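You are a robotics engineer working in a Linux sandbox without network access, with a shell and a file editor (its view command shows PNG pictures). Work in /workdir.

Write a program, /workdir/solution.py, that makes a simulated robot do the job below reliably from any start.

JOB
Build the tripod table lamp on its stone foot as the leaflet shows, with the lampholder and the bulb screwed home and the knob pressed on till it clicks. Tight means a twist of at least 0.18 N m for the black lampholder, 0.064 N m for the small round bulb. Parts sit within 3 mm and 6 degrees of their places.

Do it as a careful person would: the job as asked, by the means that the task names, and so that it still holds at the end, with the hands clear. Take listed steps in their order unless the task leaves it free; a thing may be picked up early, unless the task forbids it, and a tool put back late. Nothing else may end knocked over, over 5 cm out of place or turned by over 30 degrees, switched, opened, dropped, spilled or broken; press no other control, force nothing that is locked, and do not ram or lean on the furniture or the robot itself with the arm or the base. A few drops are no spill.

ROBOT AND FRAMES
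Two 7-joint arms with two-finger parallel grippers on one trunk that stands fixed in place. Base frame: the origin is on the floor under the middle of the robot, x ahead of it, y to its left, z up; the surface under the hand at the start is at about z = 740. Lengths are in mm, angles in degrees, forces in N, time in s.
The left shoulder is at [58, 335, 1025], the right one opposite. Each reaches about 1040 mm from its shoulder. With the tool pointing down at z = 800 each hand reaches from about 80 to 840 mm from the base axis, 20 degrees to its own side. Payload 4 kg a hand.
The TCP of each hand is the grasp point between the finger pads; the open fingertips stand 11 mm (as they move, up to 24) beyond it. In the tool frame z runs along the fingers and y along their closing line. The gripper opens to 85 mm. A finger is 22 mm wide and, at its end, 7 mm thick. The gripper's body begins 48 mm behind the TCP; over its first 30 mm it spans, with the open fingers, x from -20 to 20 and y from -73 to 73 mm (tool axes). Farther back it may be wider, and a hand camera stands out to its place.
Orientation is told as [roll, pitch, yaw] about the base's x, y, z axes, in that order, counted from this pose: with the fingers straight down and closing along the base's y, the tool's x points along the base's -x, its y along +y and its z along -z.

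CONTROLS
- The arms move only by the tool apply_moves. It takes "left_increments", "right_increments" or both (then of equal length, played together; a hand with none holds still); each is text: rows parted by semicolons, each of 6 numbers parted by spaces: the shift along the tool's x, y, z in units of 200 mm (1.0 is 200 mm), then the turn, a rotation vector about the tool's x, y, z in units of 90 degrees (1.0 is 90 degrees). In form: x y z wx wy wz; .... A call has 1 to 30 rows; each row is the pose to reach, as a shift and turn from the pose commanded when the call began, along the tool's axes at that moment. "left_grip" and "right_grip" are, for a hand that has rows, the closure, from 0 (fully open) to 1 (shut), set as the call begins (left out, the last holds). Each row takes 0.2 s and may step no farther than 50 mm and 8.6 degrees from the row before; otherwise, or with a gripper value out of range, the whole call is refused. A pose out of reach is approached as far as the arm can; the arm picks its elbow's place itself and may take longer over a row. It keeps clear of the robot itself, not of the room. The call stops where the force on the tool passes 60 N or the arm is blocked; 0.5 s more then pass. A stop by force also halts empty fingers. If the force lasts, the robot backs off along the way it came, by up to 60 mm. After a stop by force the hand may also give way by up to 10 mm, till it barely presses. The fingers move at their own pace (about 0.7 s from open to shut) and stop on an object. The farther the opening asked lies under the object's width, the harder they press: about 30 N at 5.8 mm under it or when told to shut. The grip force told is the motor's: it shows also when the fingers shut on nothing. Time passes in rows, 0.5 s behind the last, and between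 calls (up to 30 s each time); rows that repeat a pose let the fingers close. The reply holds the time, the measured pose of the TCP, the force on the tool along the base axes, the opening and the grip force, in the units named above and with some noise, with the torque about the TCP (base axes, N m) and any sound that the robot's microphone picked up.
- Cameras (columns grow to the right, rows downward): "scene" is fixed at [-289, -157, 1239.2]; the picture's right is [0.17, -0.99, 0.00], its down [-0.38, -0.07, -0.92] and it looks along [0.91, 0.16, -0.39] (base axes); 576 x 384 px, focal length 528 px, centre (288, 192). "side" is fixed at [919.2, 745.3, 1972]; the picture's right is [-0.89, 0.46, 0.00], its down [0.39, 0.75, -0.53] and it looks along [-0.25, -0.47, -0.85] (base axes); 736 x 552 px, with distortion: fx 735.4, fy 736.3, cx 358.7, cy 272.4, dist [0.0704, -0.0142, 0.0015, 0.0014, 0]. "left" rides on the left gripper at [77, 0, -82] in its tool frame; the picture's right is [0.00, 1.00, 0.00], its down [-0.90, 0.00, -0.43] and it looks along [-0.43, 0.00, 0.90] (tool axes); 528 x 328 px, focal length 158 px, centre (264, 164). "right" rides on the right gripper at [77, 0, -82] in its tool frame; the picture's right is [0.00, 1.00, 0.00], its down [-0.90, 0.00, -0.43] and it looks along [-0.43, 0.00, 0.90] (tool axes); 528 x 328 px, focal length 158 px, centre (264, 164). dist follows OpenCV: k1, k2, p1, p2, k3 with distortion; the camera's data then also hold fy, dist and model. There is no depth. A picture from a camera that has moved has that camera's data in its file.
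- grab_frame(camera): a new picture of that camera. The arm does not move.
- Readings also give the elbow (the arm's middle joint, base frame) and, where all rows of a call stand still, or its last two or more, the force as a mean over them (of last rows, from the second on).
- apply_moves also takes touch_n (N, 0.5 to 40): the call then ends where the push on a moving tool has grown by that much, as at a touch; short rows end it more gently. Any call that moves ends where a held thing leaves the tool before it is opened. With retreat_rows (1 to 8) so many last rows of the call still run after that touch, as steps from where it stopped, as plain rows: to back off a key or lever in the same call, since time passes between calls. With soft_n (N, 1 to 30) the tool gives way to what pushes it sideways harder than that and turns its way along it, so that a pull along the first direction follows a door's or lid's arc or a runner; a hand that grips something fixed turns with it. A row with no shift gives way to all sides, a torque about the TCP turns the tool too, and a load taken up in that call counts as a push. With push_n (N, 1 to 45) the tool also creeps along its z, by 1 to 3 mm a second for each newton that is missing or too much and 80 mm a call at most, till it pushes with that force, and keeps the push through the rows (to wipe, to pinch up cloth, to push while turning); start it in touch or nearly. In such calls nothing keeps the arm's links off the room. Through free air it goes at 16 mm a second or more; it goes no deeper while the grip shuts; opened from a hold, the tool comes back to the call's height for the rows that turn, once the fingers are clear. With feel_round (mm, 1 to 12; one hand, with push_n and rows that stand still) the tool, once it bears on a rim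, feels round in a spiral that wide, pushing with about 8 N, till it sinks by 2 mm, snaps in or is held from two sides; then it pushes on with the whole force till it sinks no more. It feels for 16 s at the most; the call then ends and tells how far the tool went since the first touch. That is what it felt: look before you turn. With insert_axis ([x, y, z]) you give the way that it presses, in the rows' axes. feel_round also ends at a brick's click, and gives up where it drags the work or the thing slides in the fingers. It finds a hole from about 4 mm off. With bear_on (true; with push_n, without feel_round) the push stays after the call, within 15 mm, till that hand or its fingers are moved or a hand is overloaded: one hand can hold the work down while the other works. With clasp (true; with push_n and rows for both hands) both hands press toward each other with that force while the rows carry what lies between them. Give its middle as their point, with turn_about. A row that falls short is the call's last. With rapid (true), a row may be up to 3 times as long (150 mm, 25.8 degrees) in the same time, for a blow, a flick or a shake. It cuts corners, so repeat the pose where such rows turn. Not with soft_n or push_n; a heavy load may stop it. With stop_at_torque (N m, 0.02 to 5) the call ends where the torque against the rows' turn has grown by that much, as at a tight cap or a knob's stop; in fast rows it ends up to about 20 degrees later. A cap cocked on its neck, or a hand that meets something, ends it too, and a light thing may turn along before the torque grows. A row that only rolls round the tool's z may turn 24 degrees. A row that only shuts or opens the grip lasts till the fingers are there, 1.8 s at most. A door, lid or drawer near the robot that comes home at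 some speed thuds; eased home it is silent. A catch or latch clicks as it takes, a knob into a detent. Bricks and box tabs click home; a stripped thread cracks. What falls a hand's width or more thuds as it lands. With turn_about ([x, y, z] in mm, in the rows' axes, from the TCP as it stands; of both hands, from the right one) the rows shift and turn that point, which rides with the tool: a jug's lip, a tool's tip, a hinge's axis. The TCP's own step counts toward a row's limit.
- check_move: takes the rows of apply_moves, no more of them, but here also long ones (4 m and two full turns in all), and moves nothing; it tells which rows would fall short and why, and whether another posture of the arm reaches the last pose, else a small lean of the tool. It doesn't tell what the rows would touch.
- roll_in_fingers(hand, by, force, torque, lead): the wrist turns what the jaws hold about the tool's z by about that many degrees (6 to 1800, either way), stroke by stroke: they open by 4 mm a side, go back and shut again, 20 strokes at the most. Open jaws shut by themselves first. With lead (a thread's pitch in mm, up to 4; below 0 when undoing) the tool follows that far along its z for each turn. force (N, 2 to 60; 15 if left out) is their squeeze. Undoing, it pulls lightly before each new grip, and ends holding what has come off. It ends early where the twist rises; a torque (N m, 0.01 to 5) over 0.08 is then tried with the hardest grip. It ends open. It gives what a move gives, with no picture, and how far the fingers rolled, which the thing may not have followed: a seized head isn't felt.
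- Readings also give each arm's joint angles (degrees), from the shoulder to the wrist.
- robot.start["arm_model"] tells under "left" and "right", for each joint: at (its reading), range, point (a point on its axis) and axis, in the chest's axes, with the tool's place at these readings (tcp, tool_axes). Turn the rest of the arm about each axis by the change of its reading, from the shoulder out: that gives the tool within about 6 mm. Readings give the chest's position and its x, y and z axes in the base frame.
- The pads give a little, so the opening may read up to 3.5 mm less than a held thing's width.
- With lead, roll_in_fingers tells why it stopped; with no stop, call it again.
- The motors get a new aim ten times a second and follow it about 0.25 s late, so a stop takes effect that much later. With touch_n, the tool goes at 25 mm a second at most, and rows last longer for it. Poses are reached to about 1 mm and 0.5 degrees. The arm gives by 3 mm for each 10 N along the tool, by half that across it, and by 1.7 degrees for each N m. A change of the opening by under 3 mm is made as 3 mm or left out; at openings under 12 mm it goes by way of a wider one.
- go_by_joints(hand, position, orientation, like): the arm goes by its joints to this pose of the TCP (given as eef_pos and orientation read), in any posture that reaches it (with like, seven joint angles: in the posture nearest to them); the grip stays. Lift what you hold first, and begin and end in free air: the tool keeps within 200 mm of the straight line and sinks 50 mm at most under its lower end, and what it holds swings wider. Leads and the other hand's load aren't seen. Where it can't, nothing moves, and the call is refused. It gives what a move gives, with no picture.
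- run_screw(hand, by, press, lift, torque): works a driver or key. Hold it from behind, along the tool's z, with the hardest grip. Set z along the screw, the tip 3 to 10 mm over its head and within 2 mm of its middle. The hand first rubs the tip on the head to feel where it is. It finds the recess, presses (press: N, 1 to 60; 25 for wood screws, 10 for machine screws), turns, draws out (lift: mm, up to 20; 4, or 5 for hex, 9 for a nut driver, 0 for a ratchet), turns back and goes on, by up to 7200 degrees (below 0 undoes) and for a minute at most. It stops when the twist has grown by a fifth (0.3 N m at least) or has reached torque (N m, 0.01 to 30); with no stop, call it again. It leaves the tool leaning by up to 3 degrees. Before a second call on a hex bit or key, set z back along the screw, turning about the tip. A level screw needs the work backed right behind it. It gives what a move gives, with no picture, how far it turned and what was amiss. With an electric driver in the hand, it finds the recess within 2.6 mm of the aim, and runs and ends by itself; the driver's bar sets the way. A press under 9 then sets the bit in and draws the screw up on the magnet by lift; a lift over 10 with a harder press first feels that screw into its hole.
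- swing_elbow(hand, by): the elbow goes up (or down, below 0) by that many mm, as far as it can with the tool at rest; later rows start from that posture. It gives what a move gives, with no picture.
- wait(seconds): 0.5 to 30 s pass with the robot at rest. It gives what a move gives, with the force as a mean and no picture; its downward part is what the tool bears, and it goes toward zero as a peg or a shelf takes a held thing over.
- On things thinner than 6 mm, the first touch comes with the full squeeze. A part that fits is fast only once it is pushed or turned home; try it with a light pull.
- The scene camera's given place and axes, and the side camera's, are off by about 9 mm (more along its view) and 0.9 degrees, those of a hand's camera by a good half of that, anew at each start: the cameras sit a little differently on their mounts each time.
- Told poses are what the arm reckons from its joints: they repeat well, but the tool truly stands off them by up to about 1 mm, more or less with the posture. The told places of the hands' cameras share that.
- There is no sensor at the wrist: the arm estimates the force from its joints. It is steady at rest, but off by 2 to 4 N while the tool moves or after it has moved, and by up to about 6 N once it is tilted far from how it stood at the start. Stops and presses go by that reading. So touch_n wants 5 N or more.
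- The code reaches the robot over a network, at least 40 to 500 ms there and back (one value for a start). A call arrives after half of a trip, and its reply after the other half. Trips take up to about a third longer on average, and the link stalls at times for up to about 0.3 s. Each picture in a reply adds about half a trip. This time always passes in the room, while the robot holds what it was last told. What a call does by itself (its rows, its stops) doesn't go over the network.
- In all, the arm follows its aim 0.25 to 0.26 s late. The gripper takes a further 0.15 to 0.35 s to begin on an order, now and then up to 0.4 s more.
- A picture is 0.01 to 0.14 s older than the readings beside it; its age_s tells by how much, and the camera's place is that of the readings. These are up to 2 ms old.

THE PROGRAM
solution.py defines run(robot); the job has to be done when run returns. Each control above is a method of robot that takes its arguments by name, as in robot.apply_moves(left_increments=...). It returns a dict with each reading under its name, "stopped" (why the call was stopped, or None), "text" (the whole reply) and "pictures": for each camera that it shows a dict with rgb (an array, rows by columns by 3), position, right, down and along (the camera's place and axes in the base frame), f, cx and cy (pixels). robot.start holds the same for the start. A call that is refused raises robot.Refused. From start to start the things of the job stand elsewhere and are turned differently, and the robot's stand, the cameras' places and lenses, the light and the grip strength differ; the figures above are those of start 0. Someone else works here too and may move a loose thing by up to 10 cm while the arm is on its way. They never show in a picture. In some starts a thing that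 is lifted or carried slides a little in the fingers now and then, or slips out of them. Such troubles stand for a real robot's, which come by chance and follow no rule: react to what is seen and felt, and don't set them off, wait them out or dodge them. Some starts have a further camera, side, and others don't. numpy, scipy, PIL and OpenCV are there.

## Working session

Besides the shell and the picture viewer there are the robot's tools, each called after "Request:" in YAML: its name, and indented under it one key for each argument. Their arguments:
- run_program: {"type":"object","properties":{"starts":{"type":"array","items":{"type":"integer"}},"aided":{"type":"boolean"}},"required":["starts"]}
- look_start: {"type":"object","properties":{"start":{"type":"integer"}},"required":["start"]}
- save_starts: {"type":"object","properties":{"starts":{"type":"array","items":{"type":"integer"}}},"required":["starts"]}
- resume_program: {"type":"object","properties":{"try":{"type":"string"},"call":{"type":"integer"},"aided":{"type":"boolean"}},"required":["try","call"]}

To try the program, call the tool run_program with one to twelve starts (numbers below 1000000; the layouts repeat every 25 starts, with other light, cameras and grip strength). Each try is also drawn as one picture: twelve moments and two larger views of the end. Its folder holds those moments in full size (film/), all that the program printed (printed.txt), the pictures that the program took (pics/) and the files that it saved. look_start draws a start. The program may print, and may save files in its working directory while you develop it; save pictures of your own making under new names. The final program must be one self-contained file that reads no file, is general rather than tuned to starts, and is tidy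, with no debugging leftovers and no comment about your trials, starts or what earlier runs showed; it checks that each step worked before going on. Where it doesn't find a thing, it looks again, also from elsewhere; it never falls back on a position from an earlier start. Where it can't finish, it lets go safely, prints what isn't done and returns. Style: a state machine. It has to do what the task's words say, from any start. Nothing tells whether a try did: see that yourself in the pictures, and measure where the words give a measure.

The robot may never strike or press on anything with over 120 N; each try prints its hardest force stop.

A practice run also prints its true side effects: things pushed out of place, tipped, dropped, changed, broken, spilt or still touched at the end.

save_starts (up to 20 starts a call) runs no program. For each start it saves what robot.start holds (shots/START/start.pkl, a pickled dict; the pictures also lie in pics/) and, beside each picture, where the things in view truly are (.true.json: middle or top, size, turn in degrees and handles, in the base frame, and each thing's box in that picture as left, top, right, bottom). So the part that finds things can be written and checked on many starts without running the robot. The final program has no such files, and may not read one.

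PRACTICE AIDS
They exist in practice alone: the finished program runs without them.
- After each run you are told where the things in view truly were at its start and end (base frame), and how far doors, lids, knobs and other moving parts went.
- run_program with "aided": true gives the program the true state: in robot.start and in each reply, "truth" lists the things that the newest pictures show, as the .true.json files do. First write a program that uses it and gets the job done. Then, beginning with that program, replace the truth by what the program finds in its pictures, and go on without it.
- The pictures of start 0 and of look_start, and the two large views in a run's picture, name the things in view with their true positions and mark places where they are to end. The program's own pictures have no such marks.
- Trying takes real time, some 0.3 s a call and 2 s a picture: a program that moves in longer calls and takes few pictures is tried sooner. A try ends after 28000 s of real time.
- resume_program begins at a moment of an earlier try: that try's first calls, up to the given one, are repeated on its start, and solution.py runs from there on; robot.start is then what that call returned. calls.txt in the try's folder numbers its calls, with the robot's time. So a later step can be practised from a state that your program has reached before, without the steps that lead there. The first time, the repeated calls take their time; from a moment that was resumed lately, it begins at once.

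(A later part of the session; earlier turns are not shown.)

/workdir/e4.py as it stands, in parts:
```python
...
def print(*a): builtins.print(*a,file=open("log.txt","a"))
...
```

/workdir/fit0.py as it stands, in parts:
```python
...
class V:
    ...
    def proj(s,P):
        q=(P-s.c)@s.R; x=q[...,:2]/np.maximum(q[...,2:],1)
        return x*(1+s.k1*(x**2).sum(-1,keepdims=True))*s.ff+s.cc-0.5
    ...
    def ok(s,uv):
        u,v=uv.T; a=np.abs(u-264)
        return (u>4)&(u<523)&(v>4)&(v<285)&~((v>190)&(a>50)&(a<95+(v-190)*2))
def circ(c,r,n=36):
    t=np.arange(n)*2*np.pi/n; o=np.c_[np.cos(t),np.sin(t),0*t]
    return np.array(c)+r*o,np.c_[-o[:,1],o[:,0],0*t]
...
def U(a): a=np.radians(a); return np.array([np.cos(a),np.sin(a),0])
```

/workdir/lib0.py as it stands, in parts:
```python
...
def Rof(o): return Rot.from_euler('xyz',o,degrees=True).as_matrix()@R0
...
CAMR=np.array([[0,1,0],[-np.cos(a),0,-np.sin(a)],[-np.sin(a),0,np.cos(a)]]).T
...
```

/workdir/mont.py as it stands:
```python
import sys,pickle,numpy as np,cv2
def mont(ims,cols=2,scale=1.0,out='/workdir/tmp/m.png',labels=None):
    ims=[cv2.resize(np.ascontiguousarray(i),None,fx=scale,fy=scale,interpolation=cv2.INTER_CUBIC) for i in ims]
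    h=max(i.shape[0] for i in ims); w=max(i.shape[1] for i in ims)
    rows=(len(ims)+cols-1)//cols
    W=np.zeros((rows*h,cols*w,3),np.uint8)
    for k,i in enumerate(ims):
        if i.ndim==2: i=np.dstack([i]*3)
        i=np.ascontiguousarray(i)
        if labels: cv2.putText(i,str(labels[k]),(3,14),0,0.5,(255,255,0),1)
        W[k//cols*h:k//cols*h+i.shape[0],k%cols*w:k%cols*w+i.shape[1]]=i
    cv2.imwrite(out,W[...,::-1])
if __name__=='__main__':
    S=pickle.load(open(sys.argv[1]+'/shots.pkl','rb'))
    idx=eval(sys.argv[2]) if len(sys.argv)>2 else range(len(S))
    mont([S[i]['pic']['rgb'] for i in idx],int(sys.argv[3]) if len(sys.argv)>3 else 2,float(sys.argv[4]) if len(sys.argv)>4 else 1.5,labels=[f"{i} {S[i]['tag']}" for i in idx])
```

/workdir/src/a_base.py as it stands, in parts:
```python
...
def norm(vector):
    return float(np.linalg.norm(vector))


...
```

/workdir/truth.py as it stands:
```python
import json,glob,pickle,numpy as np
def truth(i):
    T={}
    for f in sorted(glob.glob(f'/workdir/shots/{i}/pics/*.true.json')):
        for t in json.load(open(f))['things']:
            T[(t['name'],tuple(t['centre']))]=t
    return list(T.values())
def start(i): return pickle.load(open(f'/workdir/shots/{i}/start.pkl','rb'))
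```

Request:
run_program:
  starts: [14,17,21,24,15]

```text
start 14: the program ran to its end; ended at 49 s after 27 calls; force stops 0; side effects: none; picture: runs/008_start14/film.png
truly, at the start (base frame, mm): stone lamp foot middle [492.0, 482.0, 825.0], turned 176.0 degrees; oak lamp leg middle [255.0, 521.0, 804.0], turned -108.0 degrees; oak lamp leg middle [295.0, 509.0, 804.0], turned -108.0 degrees; oak lamp leg middle [335.0, 496.0, 804.0], turned -108.0 degrees; brass leg collar middle [262.0, 367.0, 748.0], turned -5.0 degrees; walnut bead middle [271.0, 259.0, 766.0], turned -86.0 degrees; brass neck sleeve middle [275.0, 199.0, 766.0], turned -86.0 degrees; brass lamp cup middle [284.0, 625.0, 746.0], turned -121.0 degrees; cream cover sleeve middle [335.0, 263.0, 774.0], turned -86.0 degrees; opal diffuser tube middle [502.0, 648.0, 786.0], turned 1.0 degrees; navy lampshade middle [532.0, 171.0, 787.0], turned -102.0 degrees; black lampholder middle [339.0, 204.0, 775.0], turned -86.0 degrees; small round bulb middle [343.0, 144.0, 779.0], turned -86.0 degrees; black dimmer knob middle [279.0, 139.0, 766.0], turned -86.0 degrees; lamp fittings board middle [307.0, 201.0, 753.0], turned -86.0 degrees; leg rack middle [294.0, 506.0, 751.0], turned -108.0 degrees
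truly, at the end (base frame, mm): stone lamp foot middle [492.0, 482.0, 825.0], turned 176.0 degrees; oak lamp leg middle [255.0, 521.0, 804.0], turned -108.0 degrees; oak lamp leg middle [295.0, 509.0, 804.0], turned -108.0 degrees; oak lamp leg middle [335.0, 496.0, 804.0], turned -108.0 degrees; brass leg collar middle [262.0, 367.0, 748.0], turned -5.0 degrees; walnut bead middle [271.0, 259.0, 766.0], turned -86.0 degrees; brass neck sleeve middle [275.0, 199.0, 766.0], turned -86.0 degrees; brass lamp cup middle [284.0, 625.0, 746.0], turned -121.0 degrees; cream cover sleeve middle [335.0, 263.0, 774.0], turned -86.0 degrees; opal diffuser tube middle [502.0, 648.0, 786.0], turned 1.0 degrees; navy lampshade middle [532.0, 171.0, 787.0], turned -102.0 degrees; black lampholder middle [339.0, 204.0, 775.0], turned -86.0 degrees; small round bulb middle [343.0, 144.0, 779.0], turned -86.0 degrees; black dimmer knob middle [279.0, 139.0, 766.0], turned -86.0 degrees; leg rack middle [294.0, 506.0, 751.0], turned -108.0 degrees

start 17: the program ran to its end; ended at 47 s after 27 calls; force stops 0; side effects: none; picture: runs/008_start17/film.png
truly, at the start (base frame, mm): stone lamp foot middle [665.0, -24.0, 825.0], turned 165.0 degrees; oak lamp leg middle [739.0, 196.0, 804.0], turned -145.0 degrees; oak lamp leg middle [763.0, 162.0, 804.0], turned -145.0 degrees; oak lamp leg middle [788.0, 128.0, 804.0], turned -145.0 degrees; brass leg collar middle [689.0, 280.0, 748.0], turned 134.0 degrees; walnut bead middle [471.0, 110.0, 766.0], turned -139.0 degrees; brass neck sleeve middle [425.0, 71.0, 766.0], turned -139.0 degrees; brass lamp cup middle [964.0, 153.0, 746.0], turned 141.0 degrees; cream cover sleeve middle [512.0, 62.0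, 774.0], turned -139.0 degrees; opal diffuser tube middle [573.0, 210.0, 786.0], turned -98.0 degrees; navy lampshade middle [565.0, -234.0, 787.0], turned 4.0 degrees; black lampholder middle [467.0, 22.0, 775.0], turned -139.0 degrees; small round bulb middle [421.0, -17.0, 779.0], turned -139.0 degrees; black dimmer knob middle [380.0, 32.0, 766.0], turned -139.0 degrees; lamp fittings board middle [446.0, 47.0, 753.0], turned -139.0 degrees; leg rack middle [761.0, 160.0, 751.0], turned -145.0 degrees
truly, at the end (base frame, mm): stone lamp foot middle [665.0, -24.0, 825.0], turned 165.0 degrees; oak lamp leg middle [739.0, 196.0, 804.0], turned -145.0 degrees; oak lamp leg middle [763.0, 162.0, 804.0], turned -145.0 degrees; oak lamp leg middle [788.0, 128.0, 804.0], turned -145.0 degrees; brass leg collar middle [689.0, 280.0, 748.0], turned 134.0 degrees; walnut bead middle [471.0, 110.0, 766.0], turned -139.0 degrees; brass neck sleeve middle [425.0, 71.0, 766.0], turned -139.0 degrees; brass lamp cup middle [964.0, 153.0, 746.0], turned 141.0 degrees; cream cover sleeve middle [512.0, 62.0, 774.0], turned -139.0 degrees; opal diffuser tube middle [573.0, 210.0, 786.0], turned -98.0 degrees; navy lampshade middle [565.0, -234.0, 787.0], turned 4.0 degrees; black lampholder middle [467.0, 22.0, 775.0], turned -139.0 degrees; small round bulb middle [421.0, -17.0, 779.0], turned -139.0 degrees; black dimmer knob middle [380.0, 32.0, 766.0], turned -139.0 degrees

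start 21: the program ran to its end; ended at 56 s after 27 calls; force stops 0; side effects: none; picture: runs/008_start21/film.png
truly, at the start (base frame, mm): stone lamp foot middle [424.0, 340.0, 825.0], turned -9.0 degrees; oak lamp leg middle [303.0, 489.0, 804.0], turned -92.0 degrees; oak lamp leg middle [345.0, 488.0, 804.0], turned -92.0 degrees; oak lamp leg middle [387.0, 487.0, 804.0], turned -92.0 degrees; brass leg collar middle [277.0, 355.0, 748.0], turned -176.0 degrees; walnut bead middle [280.0, 162.0, 766.0], turned -92.0 degrees; brass neck sleeve middle [278.0, 102.0, 766.0], turned -92.0 degrees; brass lamp cup middle [331.0, 635.0, 746.0], turned -12.0 degrees; cream cover sleeve middle [344.0, 160.0, 774.0], turned -92.0 degrees; opal diffuser tube middle [472.0, 575.0, 786.0], turned -44.0 degrees; navy lampshade middle [638.0, 108.0, 787.0], turned -101.0 degrees; black lampholder middle [342.0, 100.0, 775.0], turned -92.0 degrees; small round bulb middle [341.0, 40.0, 779.0], turned -92.0 degrees; black dimmer knob middle [277.0, 42.0, 766.0], turned -92.0 degrees; leg rack middle [345.0, 485.0, 751.0], turned -92.0 degrees; lamp fittings board middle [310.0, 101.0, 753.0], turned -92.0 degrees
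truly, at the end (base frame, mm): stone lamp foot middle [424.0, 340.0, 825.0], turned -9.0 degrees; oak lamp leg middle [303.0, 489.0, 804.0], turned -92.0 degrees; oak lamp leg middle [345.0, 488.0, 804.0], turned -92.0 degrees; oak lamp leg middle [387.0, 487.0, 804.0], turned -92.0 degrees; brass leg collar middle [277.0, 355.0, 748.0], turned -176.0 degrees; walnut bead middle [280.0, 162.0, 766.0], turned -92.0 degrees; brass neck sleeve middle [278.0, 102.0, 766.0], turned -92.0 degrees; brass lamp cup middle [331.0, 635.0, 746.0], turned -12.0 degrees; cream cover sleeve middle [344.0, 160.0, 774.0], turned -92.0 degrees; opal diffuser tube middle [472.0, 575.0, 786.0], turned -44.0 degrees; navy lampshade middle [638.0, 108.0, 787.0], turned -101.0 degrees; black lampholder middle [342.0, 100.0, 775.0], turned -92.0 degrees; small round bulb middle [341.0, 40.0, 779.0], turned -92.0 degrees; black dimmer knob middle [277.0, 42.0, 766.0], turned -92.0 degrees; leg rack middle [345.0, 485.0, 751.0], turned -92.0 degrees

start 24: the program ran to its end; ended at 40 s after 26 calls; force stops 0; side effects: none; picture: runs/008_start24/film.png
truly, at the start (base frame, mm): stone lamp foot middle [632.0, -235.0, 825.0], turned 48.0 degrees; oak lamp leg middle [606.0, 68.0, 804.0], turned -137.0 degrees; oak lamp leg middle [635.0, 37.0, 804.0], turned -137.0 degrees; oak lamp leg middle [664.0, 6.0, 804.0], turned -137.0 degrees; brass leg collar middle [560.0, -89.0, 748.0], turned -9.0 degrees; walnut bead middle [468.0, -133.0, 766.0], turned -137.0 degrees; brass neck sleeve middle [424.0, -174.0, 766.0], turned -137.0 degrees; brass lamp cup middle [751.0, -29.0, 746.0], turned 4.0 degrees; cream cover sleeve middle [512.0, -180.0, 774.0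], turned -137.0 degrees; opal diffuser tube middle [835.0, 120.0, 786.0], turned -88.0 degrees; navy lampshade middle [647.0, -498.0, 787.0], turned 17.0 degrees; black lampholder middle [468.0, -221.0, 775.0], turned -137.0 degrees; small round bulb middle [424.0, -262.0, 779.0], turned -137.0 degrees; black dimmer knob middle [381.0, -215.0, 766.0], turned -137.0 degrees; leg rack middle [633.0, 35.0, 751.0], turned -137.0 degrees; lamp fittings board middle [446.0, -197.0, 753.0], turned -137.0 degrees
truly, at the end (base frame, mm): stone lamp foot middle [632.0, -235.0, 825.0], turned 48.0 degrees; oak lamp leg middle [606.0, 68.0, 804.0], turned -137.0 degrees; oak lamp leg middle [635.0, 37.0, 804.0], turned -137.0 degrees; oak lamp leg middle [664.0, 6.0, 804.0], turned -137.0 degrees; brass leg collar middle [560.0, -89.0, 748.0], turned -9.0 degrees; walnut bead middle [468.0, -133.0, 766.0], turned -137.0 degrees; brass neck sleeve middle [424.0, -174.0, 766.0], turned -137.0 degrees; brass lamp cup middle [751.0, -29.0, 746.0], turned 4.0 degrees; cream cover sleeve middle [512.0, -180.0, 774.0], turned -137.0 degrees; opal diffuser tube middle [835.0, 120.0, 786.0], turned -88.0 degrees; navy lampshade middle [647.0, -498.0, 787.0], turned 17.0 degrees; black lampholder middle [468.0, -221.0, 775.0], turned -137.0 degrees; small round bulb middle [424.0, -262.0, 779.0], turned -137.0 degrees; black dimmer knob middle [381.0, -215.0, 766.0], turned -137.0 degrees

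start 15: the program ran to its end; ended at 46 s after 26 calls; force stops 0; side effects: none; picture: runs/008_start15/film.png
truly, at the start (base frame, mm): stone lamp foot middle [750.0, -76.0, 825.0], turned -138.0 degrees; oak lamp leg middle [655.0, 169.0, 804.0], turned -135.0 degrees; oak lamp leg middle [684.0, 140.0, 804.0], turned -135.0 degrees; oak lamp leg middle [714.0, 110.0, 804.0], turned -135.0 degrees; brass leg collar middle [880.0, -22.0, 748.0], turned -53.0 degrees; walnut bead middle [448.0, 13.0, 766.0], turned -122.0 degrees; brass neck sleeve middle [416.0, -37.0, 766.0], turned -122.0 degrees; brass lamp cup middle [781.0, 230.0, 746.0], turned -26.0 degrees; cream cover sleeve middle [502.0, -21.0, 774.0], turned -122.0 degrees; opal diffuser tube middle [593.0, 43.0, 786.0], turned -58.0 degrees; navy lampshade middle [555.0, -231.0, 787.0], turned 31.0 degrees; black lampholder middle [470.0, -72.0, 775.0], turned -122.0 degrees; small round bulb middle [438.0, -122.0, 779.0], turned -122.0 degrees; black dimmer knob middle [384.0, -88.0, 766.0], turned -122.0 degrees; leg rack middle [682.0, 138.0, 751.0], turned -135.0 degrees; lamp fittings board middle [443.0, -55.0, 753.0], turned -122.0 degrees
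truly, at the end (base frame, mm): stone lamp foot middle [750.0, -76.0, 825.0], turned -138.0 degrees; oak lamp leg middle [655.0, 169.0, 804.0], turned -135.0 degrees; oak lamp leg middle [684.0, 140.0, 804.0], turned -135.0 degrees; oak lamp leg middle [714.0, 110.0, 804.0], turned -135.0 degrees; brass leg collar middle [880.0, -22.0, 748.0], turned -53.0 degrees; walnut bead middle [448.0, 13.0, 766.0], turned -122.0 degrees; brass neck sleeve middle [416.0, -37.0, 766.0], turned -122.0 degrees; brass lamp cup middle [781.0, 230.0, 746.0], turned -26.0 degrees; cream cover sleeve middle [502.0, -21.0, 774.0], turned -122.0 degrees; opal diffuser tube middle [593.0, 43.0, 786.0], turned -58.0 degrees; navy lampshade middle [555.0, -231.0, 787.0], turned 31.0 degrees; black lampholder middle [470.0, -72.0, 775.0], turned -122.0 degrees; small round bulb middle [438.0, -122.0, 779.0], turned -122.0 degrees; black dimmer knob middle [384.0, -88.0, 766.0], turned -122.0 degrees
```

```bash
cd /workdir; ls runs; grep -c False runs/008*/log.txt; python3 mont.py runs/007_start4 "range(7)" 3 1.1
```

```text
003_start7
004_start0
005_start0
006_start2
007_start3
007_start4
008_start14
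008_start15
008_start17
008_start21
008_start24
runs/008_start14/log.txt:0
runs/008_start15/log.txt:0
runs/008_start17/log.txt:0
runs/008_start21/log.txt:0
runs/008_start24/log.txt:0
```

View /workdir/tmp/m.png

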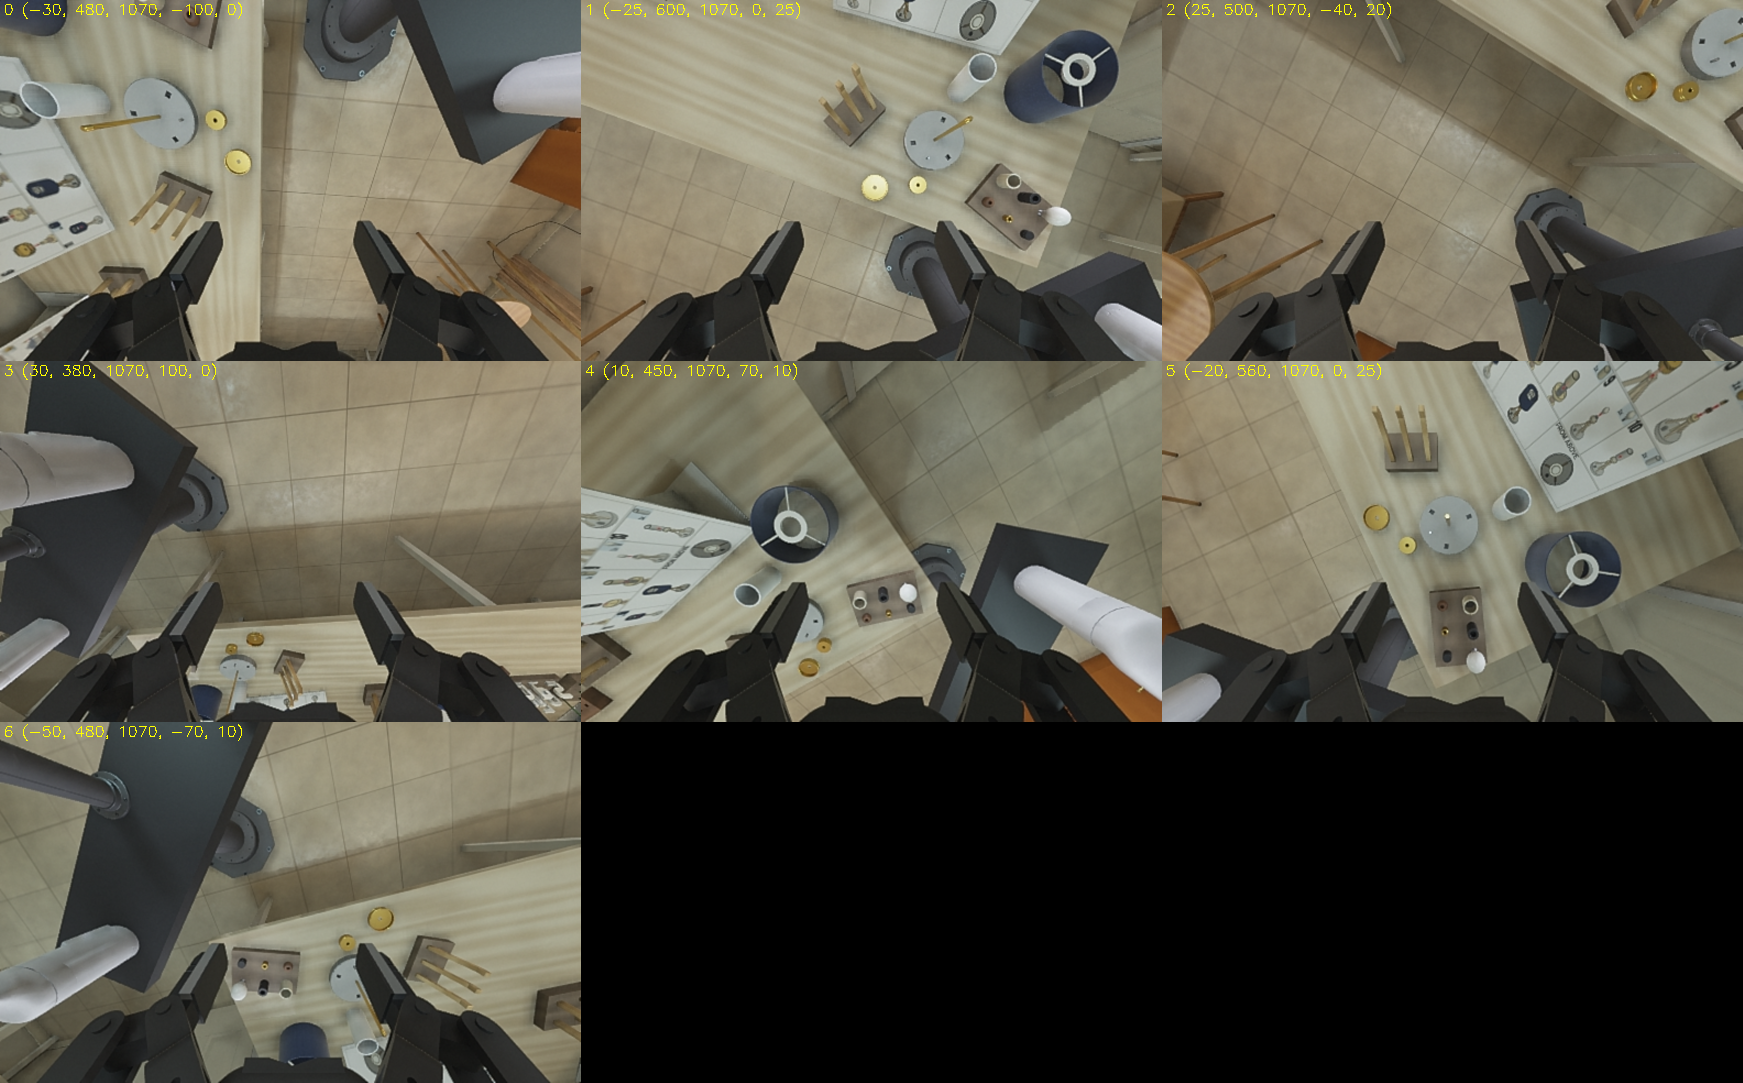

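```bash
cd /workdir; cat > col.py <<'E'
from truth import *
from fit0 import *
import glob
def views(i):
    s=start(i); L=[V(dict(pic=s['pictures'][h],cam=h,tag='')) for h in('left','right')]
    for f in glob.glob(f'runs/00[78]_start{i}/shots.pkl'): L+=[V(x) for x in pickle.load(open(f,'rb'))]
    return L
def feat(c): c=np.log(c+4.); return np.stack([c.mean(-1),c[...,0]-c[...,1],(c[...,0]+c[...,1])/2-c[...,2]],-1)
D={};TT=[]
for i in range(25):
    T={t['name']:t for t in truth(i)}
    for v in views(i):
        def smp(P):
            uv=v.proj(P); ok=v.ok(uv)&(((P-v.c)@v.R)[:,2]>50)&(np.linalg.norm(P-v.c,axis=1)<560)
            if ok.mean()<.9: return None
            u=np.round(uv[ok]).astype(int); return np.median(feat(v.img[u[:,1],u[:,0]]),0)
        def at(n,z): return np.r_[T[n]['centre'][:2],z]
        ref=smp(circ(at('stone lamp foot',740),95)[0])
        if ref is None: continue
        F=feat(v.img[:190]).reshape(-1,3); g=F[(F[:,0]>np.percentile(F[:,0],40))&(F[:,2]>0.08)]; g=np.median(g,0)
        D.setdefault('REF',[]).append(ref); D.setdefault('global-ref',[]).append(g-ref)
        for k,n,z,r in [('foot','stone lamp foot',760,35),('board','lamp fittings board',758,55),('rack','leg rack',762,35),('collar','brass leg collar',756,12),('cup','brass lamp cup',744,16),('ring','navy lampshade',834,26),('shade','navy lampshade',815,75),('tubeside','opal diffuser tube',800,15),('tuberim','opal diffuser tube',832,26),('bulb','small round bulb',793,8),('holder','black lampholder',785,6),('knob','black dimmer knob',770,3),('bead','walnut bead',770,8),('cover','cream cover sleeve',785,14),('sleeve','brass neck sleeve',772,5)]:
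            if n in T:
                c=smp(circ(at(n,z),r)[0])
                if c is not None: D.setdefault(k,[]).append(c-ref)
        for t in truth(i):
            if 'oak' in t['name']:
                c=smp(np.array(t['centre'])+np.linspace(-1,1,9)[:,None]*(np.array([0,0,30])-U(t['yaw'])*15))
                if c is not None: D.setdefault('leg',[]).append(c-ref)
np.set_printoptions(precision=2,suppress=True,linewidth=150)
for k,x in D.items():
    x=np.array(x); print('%-10s'%k,len(x),*[np.percentile(x[:,j],[2,15,50,85,98]) for j in range(3)])
E
python3 col.py
```

```text
REF        22 [4.72 4.84 4.89 4.99 5.05] [0.01 0.02 0.04 0.06 0.07] [0.14 0.16 0.21 0.23 0.25]
global-ref 22 [-0.04 -0.    0.07  0.15  0.17] [-0.01  0.    0.01  0.02  0.02] [-0.02 -0.    0.01  0.02  0.03]
foot       22 [0.03 0.04 0.05 0.07 0.09] [-0.08 -0.08 -0.07 -0.06 -0.06] [-0.19 -0.18 -0.17 -0.16 -0.15]
rack       17 [-0.48 -0.45 -0.39 -0.35 -0.31] [0.04 0.04 0.05 0.06 0.06] [-0.01 -0.    0.02  0.03  0.04]
collar     19 [-0.38 -0.3  -0.09  0.16  0.3 ] [0.02 0.04 0.09 0.12 0.16] [0.2  0.36 0.48 0.56 0.61]
ring       12 [-0.63 -0.49  0.06  0.19  0.26] [-0.09 -0.08 -0.06 -0.04 -0.04] [-0.24 -0.21 -0.15 -0.12 -0.11]
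shade      5 [-0.72 -0.71 -0.69 -0.67 -0.66] [-0.1  -0.09 -0.08 -0.07 -0.06] [-0.34 -0.34 -0.27 -0.25 -0.23]
tubeside   17 [-0.81 -0.67 -0.54 -0.33  0.14] [-0.08 -0.08 -0.06 -0.05 -0.04] [-0.18 -0.16 -0.13 -0.11 -0.09]
tuberim    16 [-0.02  0.02  0.14  0.16  0.24] [-0.07 -0.06 -0.04 -0.04 -0.01] [-0.17 -0.15 -0.14 -0.11 -0.04]
holder     14 [-1.29 -1.2  -1.01 -0.81 -0.69] [-0.12 -0.08 -0.06 -0.01 -0.01] [-0.26 -0.25 -0.19 -0.13 -0.1 ]
cover      16 [-0.55 -0.37 -0.2  -0.05  0.05] [-0.04 -0.02  0.    0.04  0.04] [-0.07 -0.06 -0.01  0.03  0.06]
leg        56 [-0.58 -0.45 -0.29 -0.17 -0.08] [0.05 0.07 0.09 0.11 0.14] [0.09 0.13 0.21 0.26 0.3 ]
cup        16 [-0.42 -0.25  0.22  0.36  0.44] [-0.02  0.01  0.04  0.14  0.18] [-0.04  0.22  0.4   0.58  0.65]
bead       15 [-0.83 -0.73 -0.6  -0.36 -0.27] [0.05 0.09 0.14 0.22 0.22] [0.01 0.03 0.11 0.18 0.19]
sleeve     11 [-0.67 -0.58 -0.41 -0.29 -0.27] [0.04 0.05 0.09 0.14 0.16] [0.02 0.06 0.25 0.4  0.5 ]
board      6 [-0.49 -0.46 -0.43 -0.34 -0.31] [0.03 0.03 0.03 0.05 0.06] [-0.02 -0.01 -0.01  0.01  0.03]
bulb       10 [0.22 0.24 0.33 0.39 0.41] [-0.06 -0.06 -0.04 -0.03 -0.01] [-0.19 -0.18 -0.17 -0.13 -0.12]
knob       8 [-1.17 -1.02 -0.82 -0.55 -0.28] [-0.1  -0.07 -0.02  0.03  0.03] [-0.24 -0.21 -0.14 -0.04 -0.03]
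```

```bash
cd /workdir; python3 - <<'E'
import pickle,numpy as np
from lib0 import *
from truth import *
np.set_printoptions(precision=2,suppress=True,linewidth=150)
def rel(last,h,p):
    R=Rof(last[h+'_orientation']); t=np.array(last[h+'_eef_pos'])
    Rc=np.array([p['right'],p['down'],p['along']]).T
    return R.T@(p['position']-t), Rot.from_matrix(R.T@Rc@CAMR.T).as_rotvec(degrees=True)
S=pickle.load(open('runs/005_start0/shots.pkl','rb'))
for s in S[::3]: print(s['cam'],*rel(s['last'],s['cam'],s['pic']),s['last'][s['cam']+'_joint angles'])
for i in range(6):
    s=start(i); print(i,*rel(s,'left',s['pictures']['left']),*rel(s,'right',s['pictures']['right']))
E
python3 - <<'E'
import sys; sys.path.insert(0,'/workdir')
from mont import *
S=pickle.load(open('/workdir/runs/006_start2/shots.pkl','rb'))
mont([S[i]['pic']['rgb'][160:328,124:404] for i in (0,2,4,5,6,7)],3,2.3)
E
```

```text
right [ 77.06  -1.   -81.23] [-0.14  0.05  0.03] [18.2, 56.9, -35.9, 35.7, 29.5, 92.6, 141.7]
right [ 75.91   0.9  -81.63] [0.05 0.04 0.12] [-2.4, 34.3, -44.5, 94.5, 39.1, 39.3, -27.5]
right [ 77.68  -0.4  -81.77] [ 0.03 -0.01  0.08] [-8.6, 79.5, -95.0, 86.6, 98.7, 79.0, 130.4]
right [ 76.18  -0.61 -80.93] [-0.07  0.07  0.03] [7.9, 32.4, -39.3, 109.1, 26.8, 48.0, 28.7]
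right [ 75.75   0.27 -81.64] [0.04 0.09 0.07] [21.2, 18.7, -13.0, 143.7, 12.3, -6.4, 0.0]
right [ 76.96  -0.86 -81.34] [-0.03  0.1   0.02] [-33.8, 69.0, -95.3, 82.9, 69.6, 97.4, 128.6]
right [ 77.36  -0.93 -81.61] [-0.02  0.    0.09] [62.1, 48.4, 96.5, 128.7, -83.6, 58.3, -104.1]
left [ 76.16  -0.66 -81.29] [0.07 0.03 0.06] [-14.2, 40.9, -39.1, 88.2, 22.6, 36.5, 11.6]
left [ 76.94   1.09 -81.47] [-0.1   0.05  0.01] [-1.3, 59.0, -47.7, 73.3, 43.8, 66.1, 130.4]
left [ 76.95  -0.68 -81.48] [0.1  0.02 0.07] [-4.5, 47.4, -4.4, 88.5, 6.2, 19.4, -3.1]
left [ 77.17   0.74 -81.74] [-0.11  0.05  0.03] [-22.9, 40.5, -47.7, 102.5, 71.1, 35.0, 113.6]
0 [ 77.06   1.13 -81.23] [-0.06  0.06  0.08] [ 77.16  -1.3  -81.03] [-0.08  0.04  0.02]
1 [ 77.74   0.4  -81.16] [ 0.07  0.02 -0.06] [ 76.02  -0.9  -80.87] [-0.02  0.03 -0.04]
2 [ 76.4   0.5 -81. ] [-0.02 -0.03 -0.01] [ 77.9  -0.6 -81. ] [-0.09 -0.05 -0.02]
3 [ 77.44  -0.7  -81.16] [-0.11 -0.02 -0.02] [ 76.    0.8 -81. ] [-0.11 -0.01 -0.  ]
4 [ 77.    1.5 -81.5] [0.1  0.04 0.02] [ 77.4  -1.5 -80.7] [0.07 0.02 0.01]
5 [ 76.3    0.67 -81.2 ] [ 0.08 -0.    0.02] [ 78.06  -0.3  -81.04] [0.02 0.06 0.06]
```

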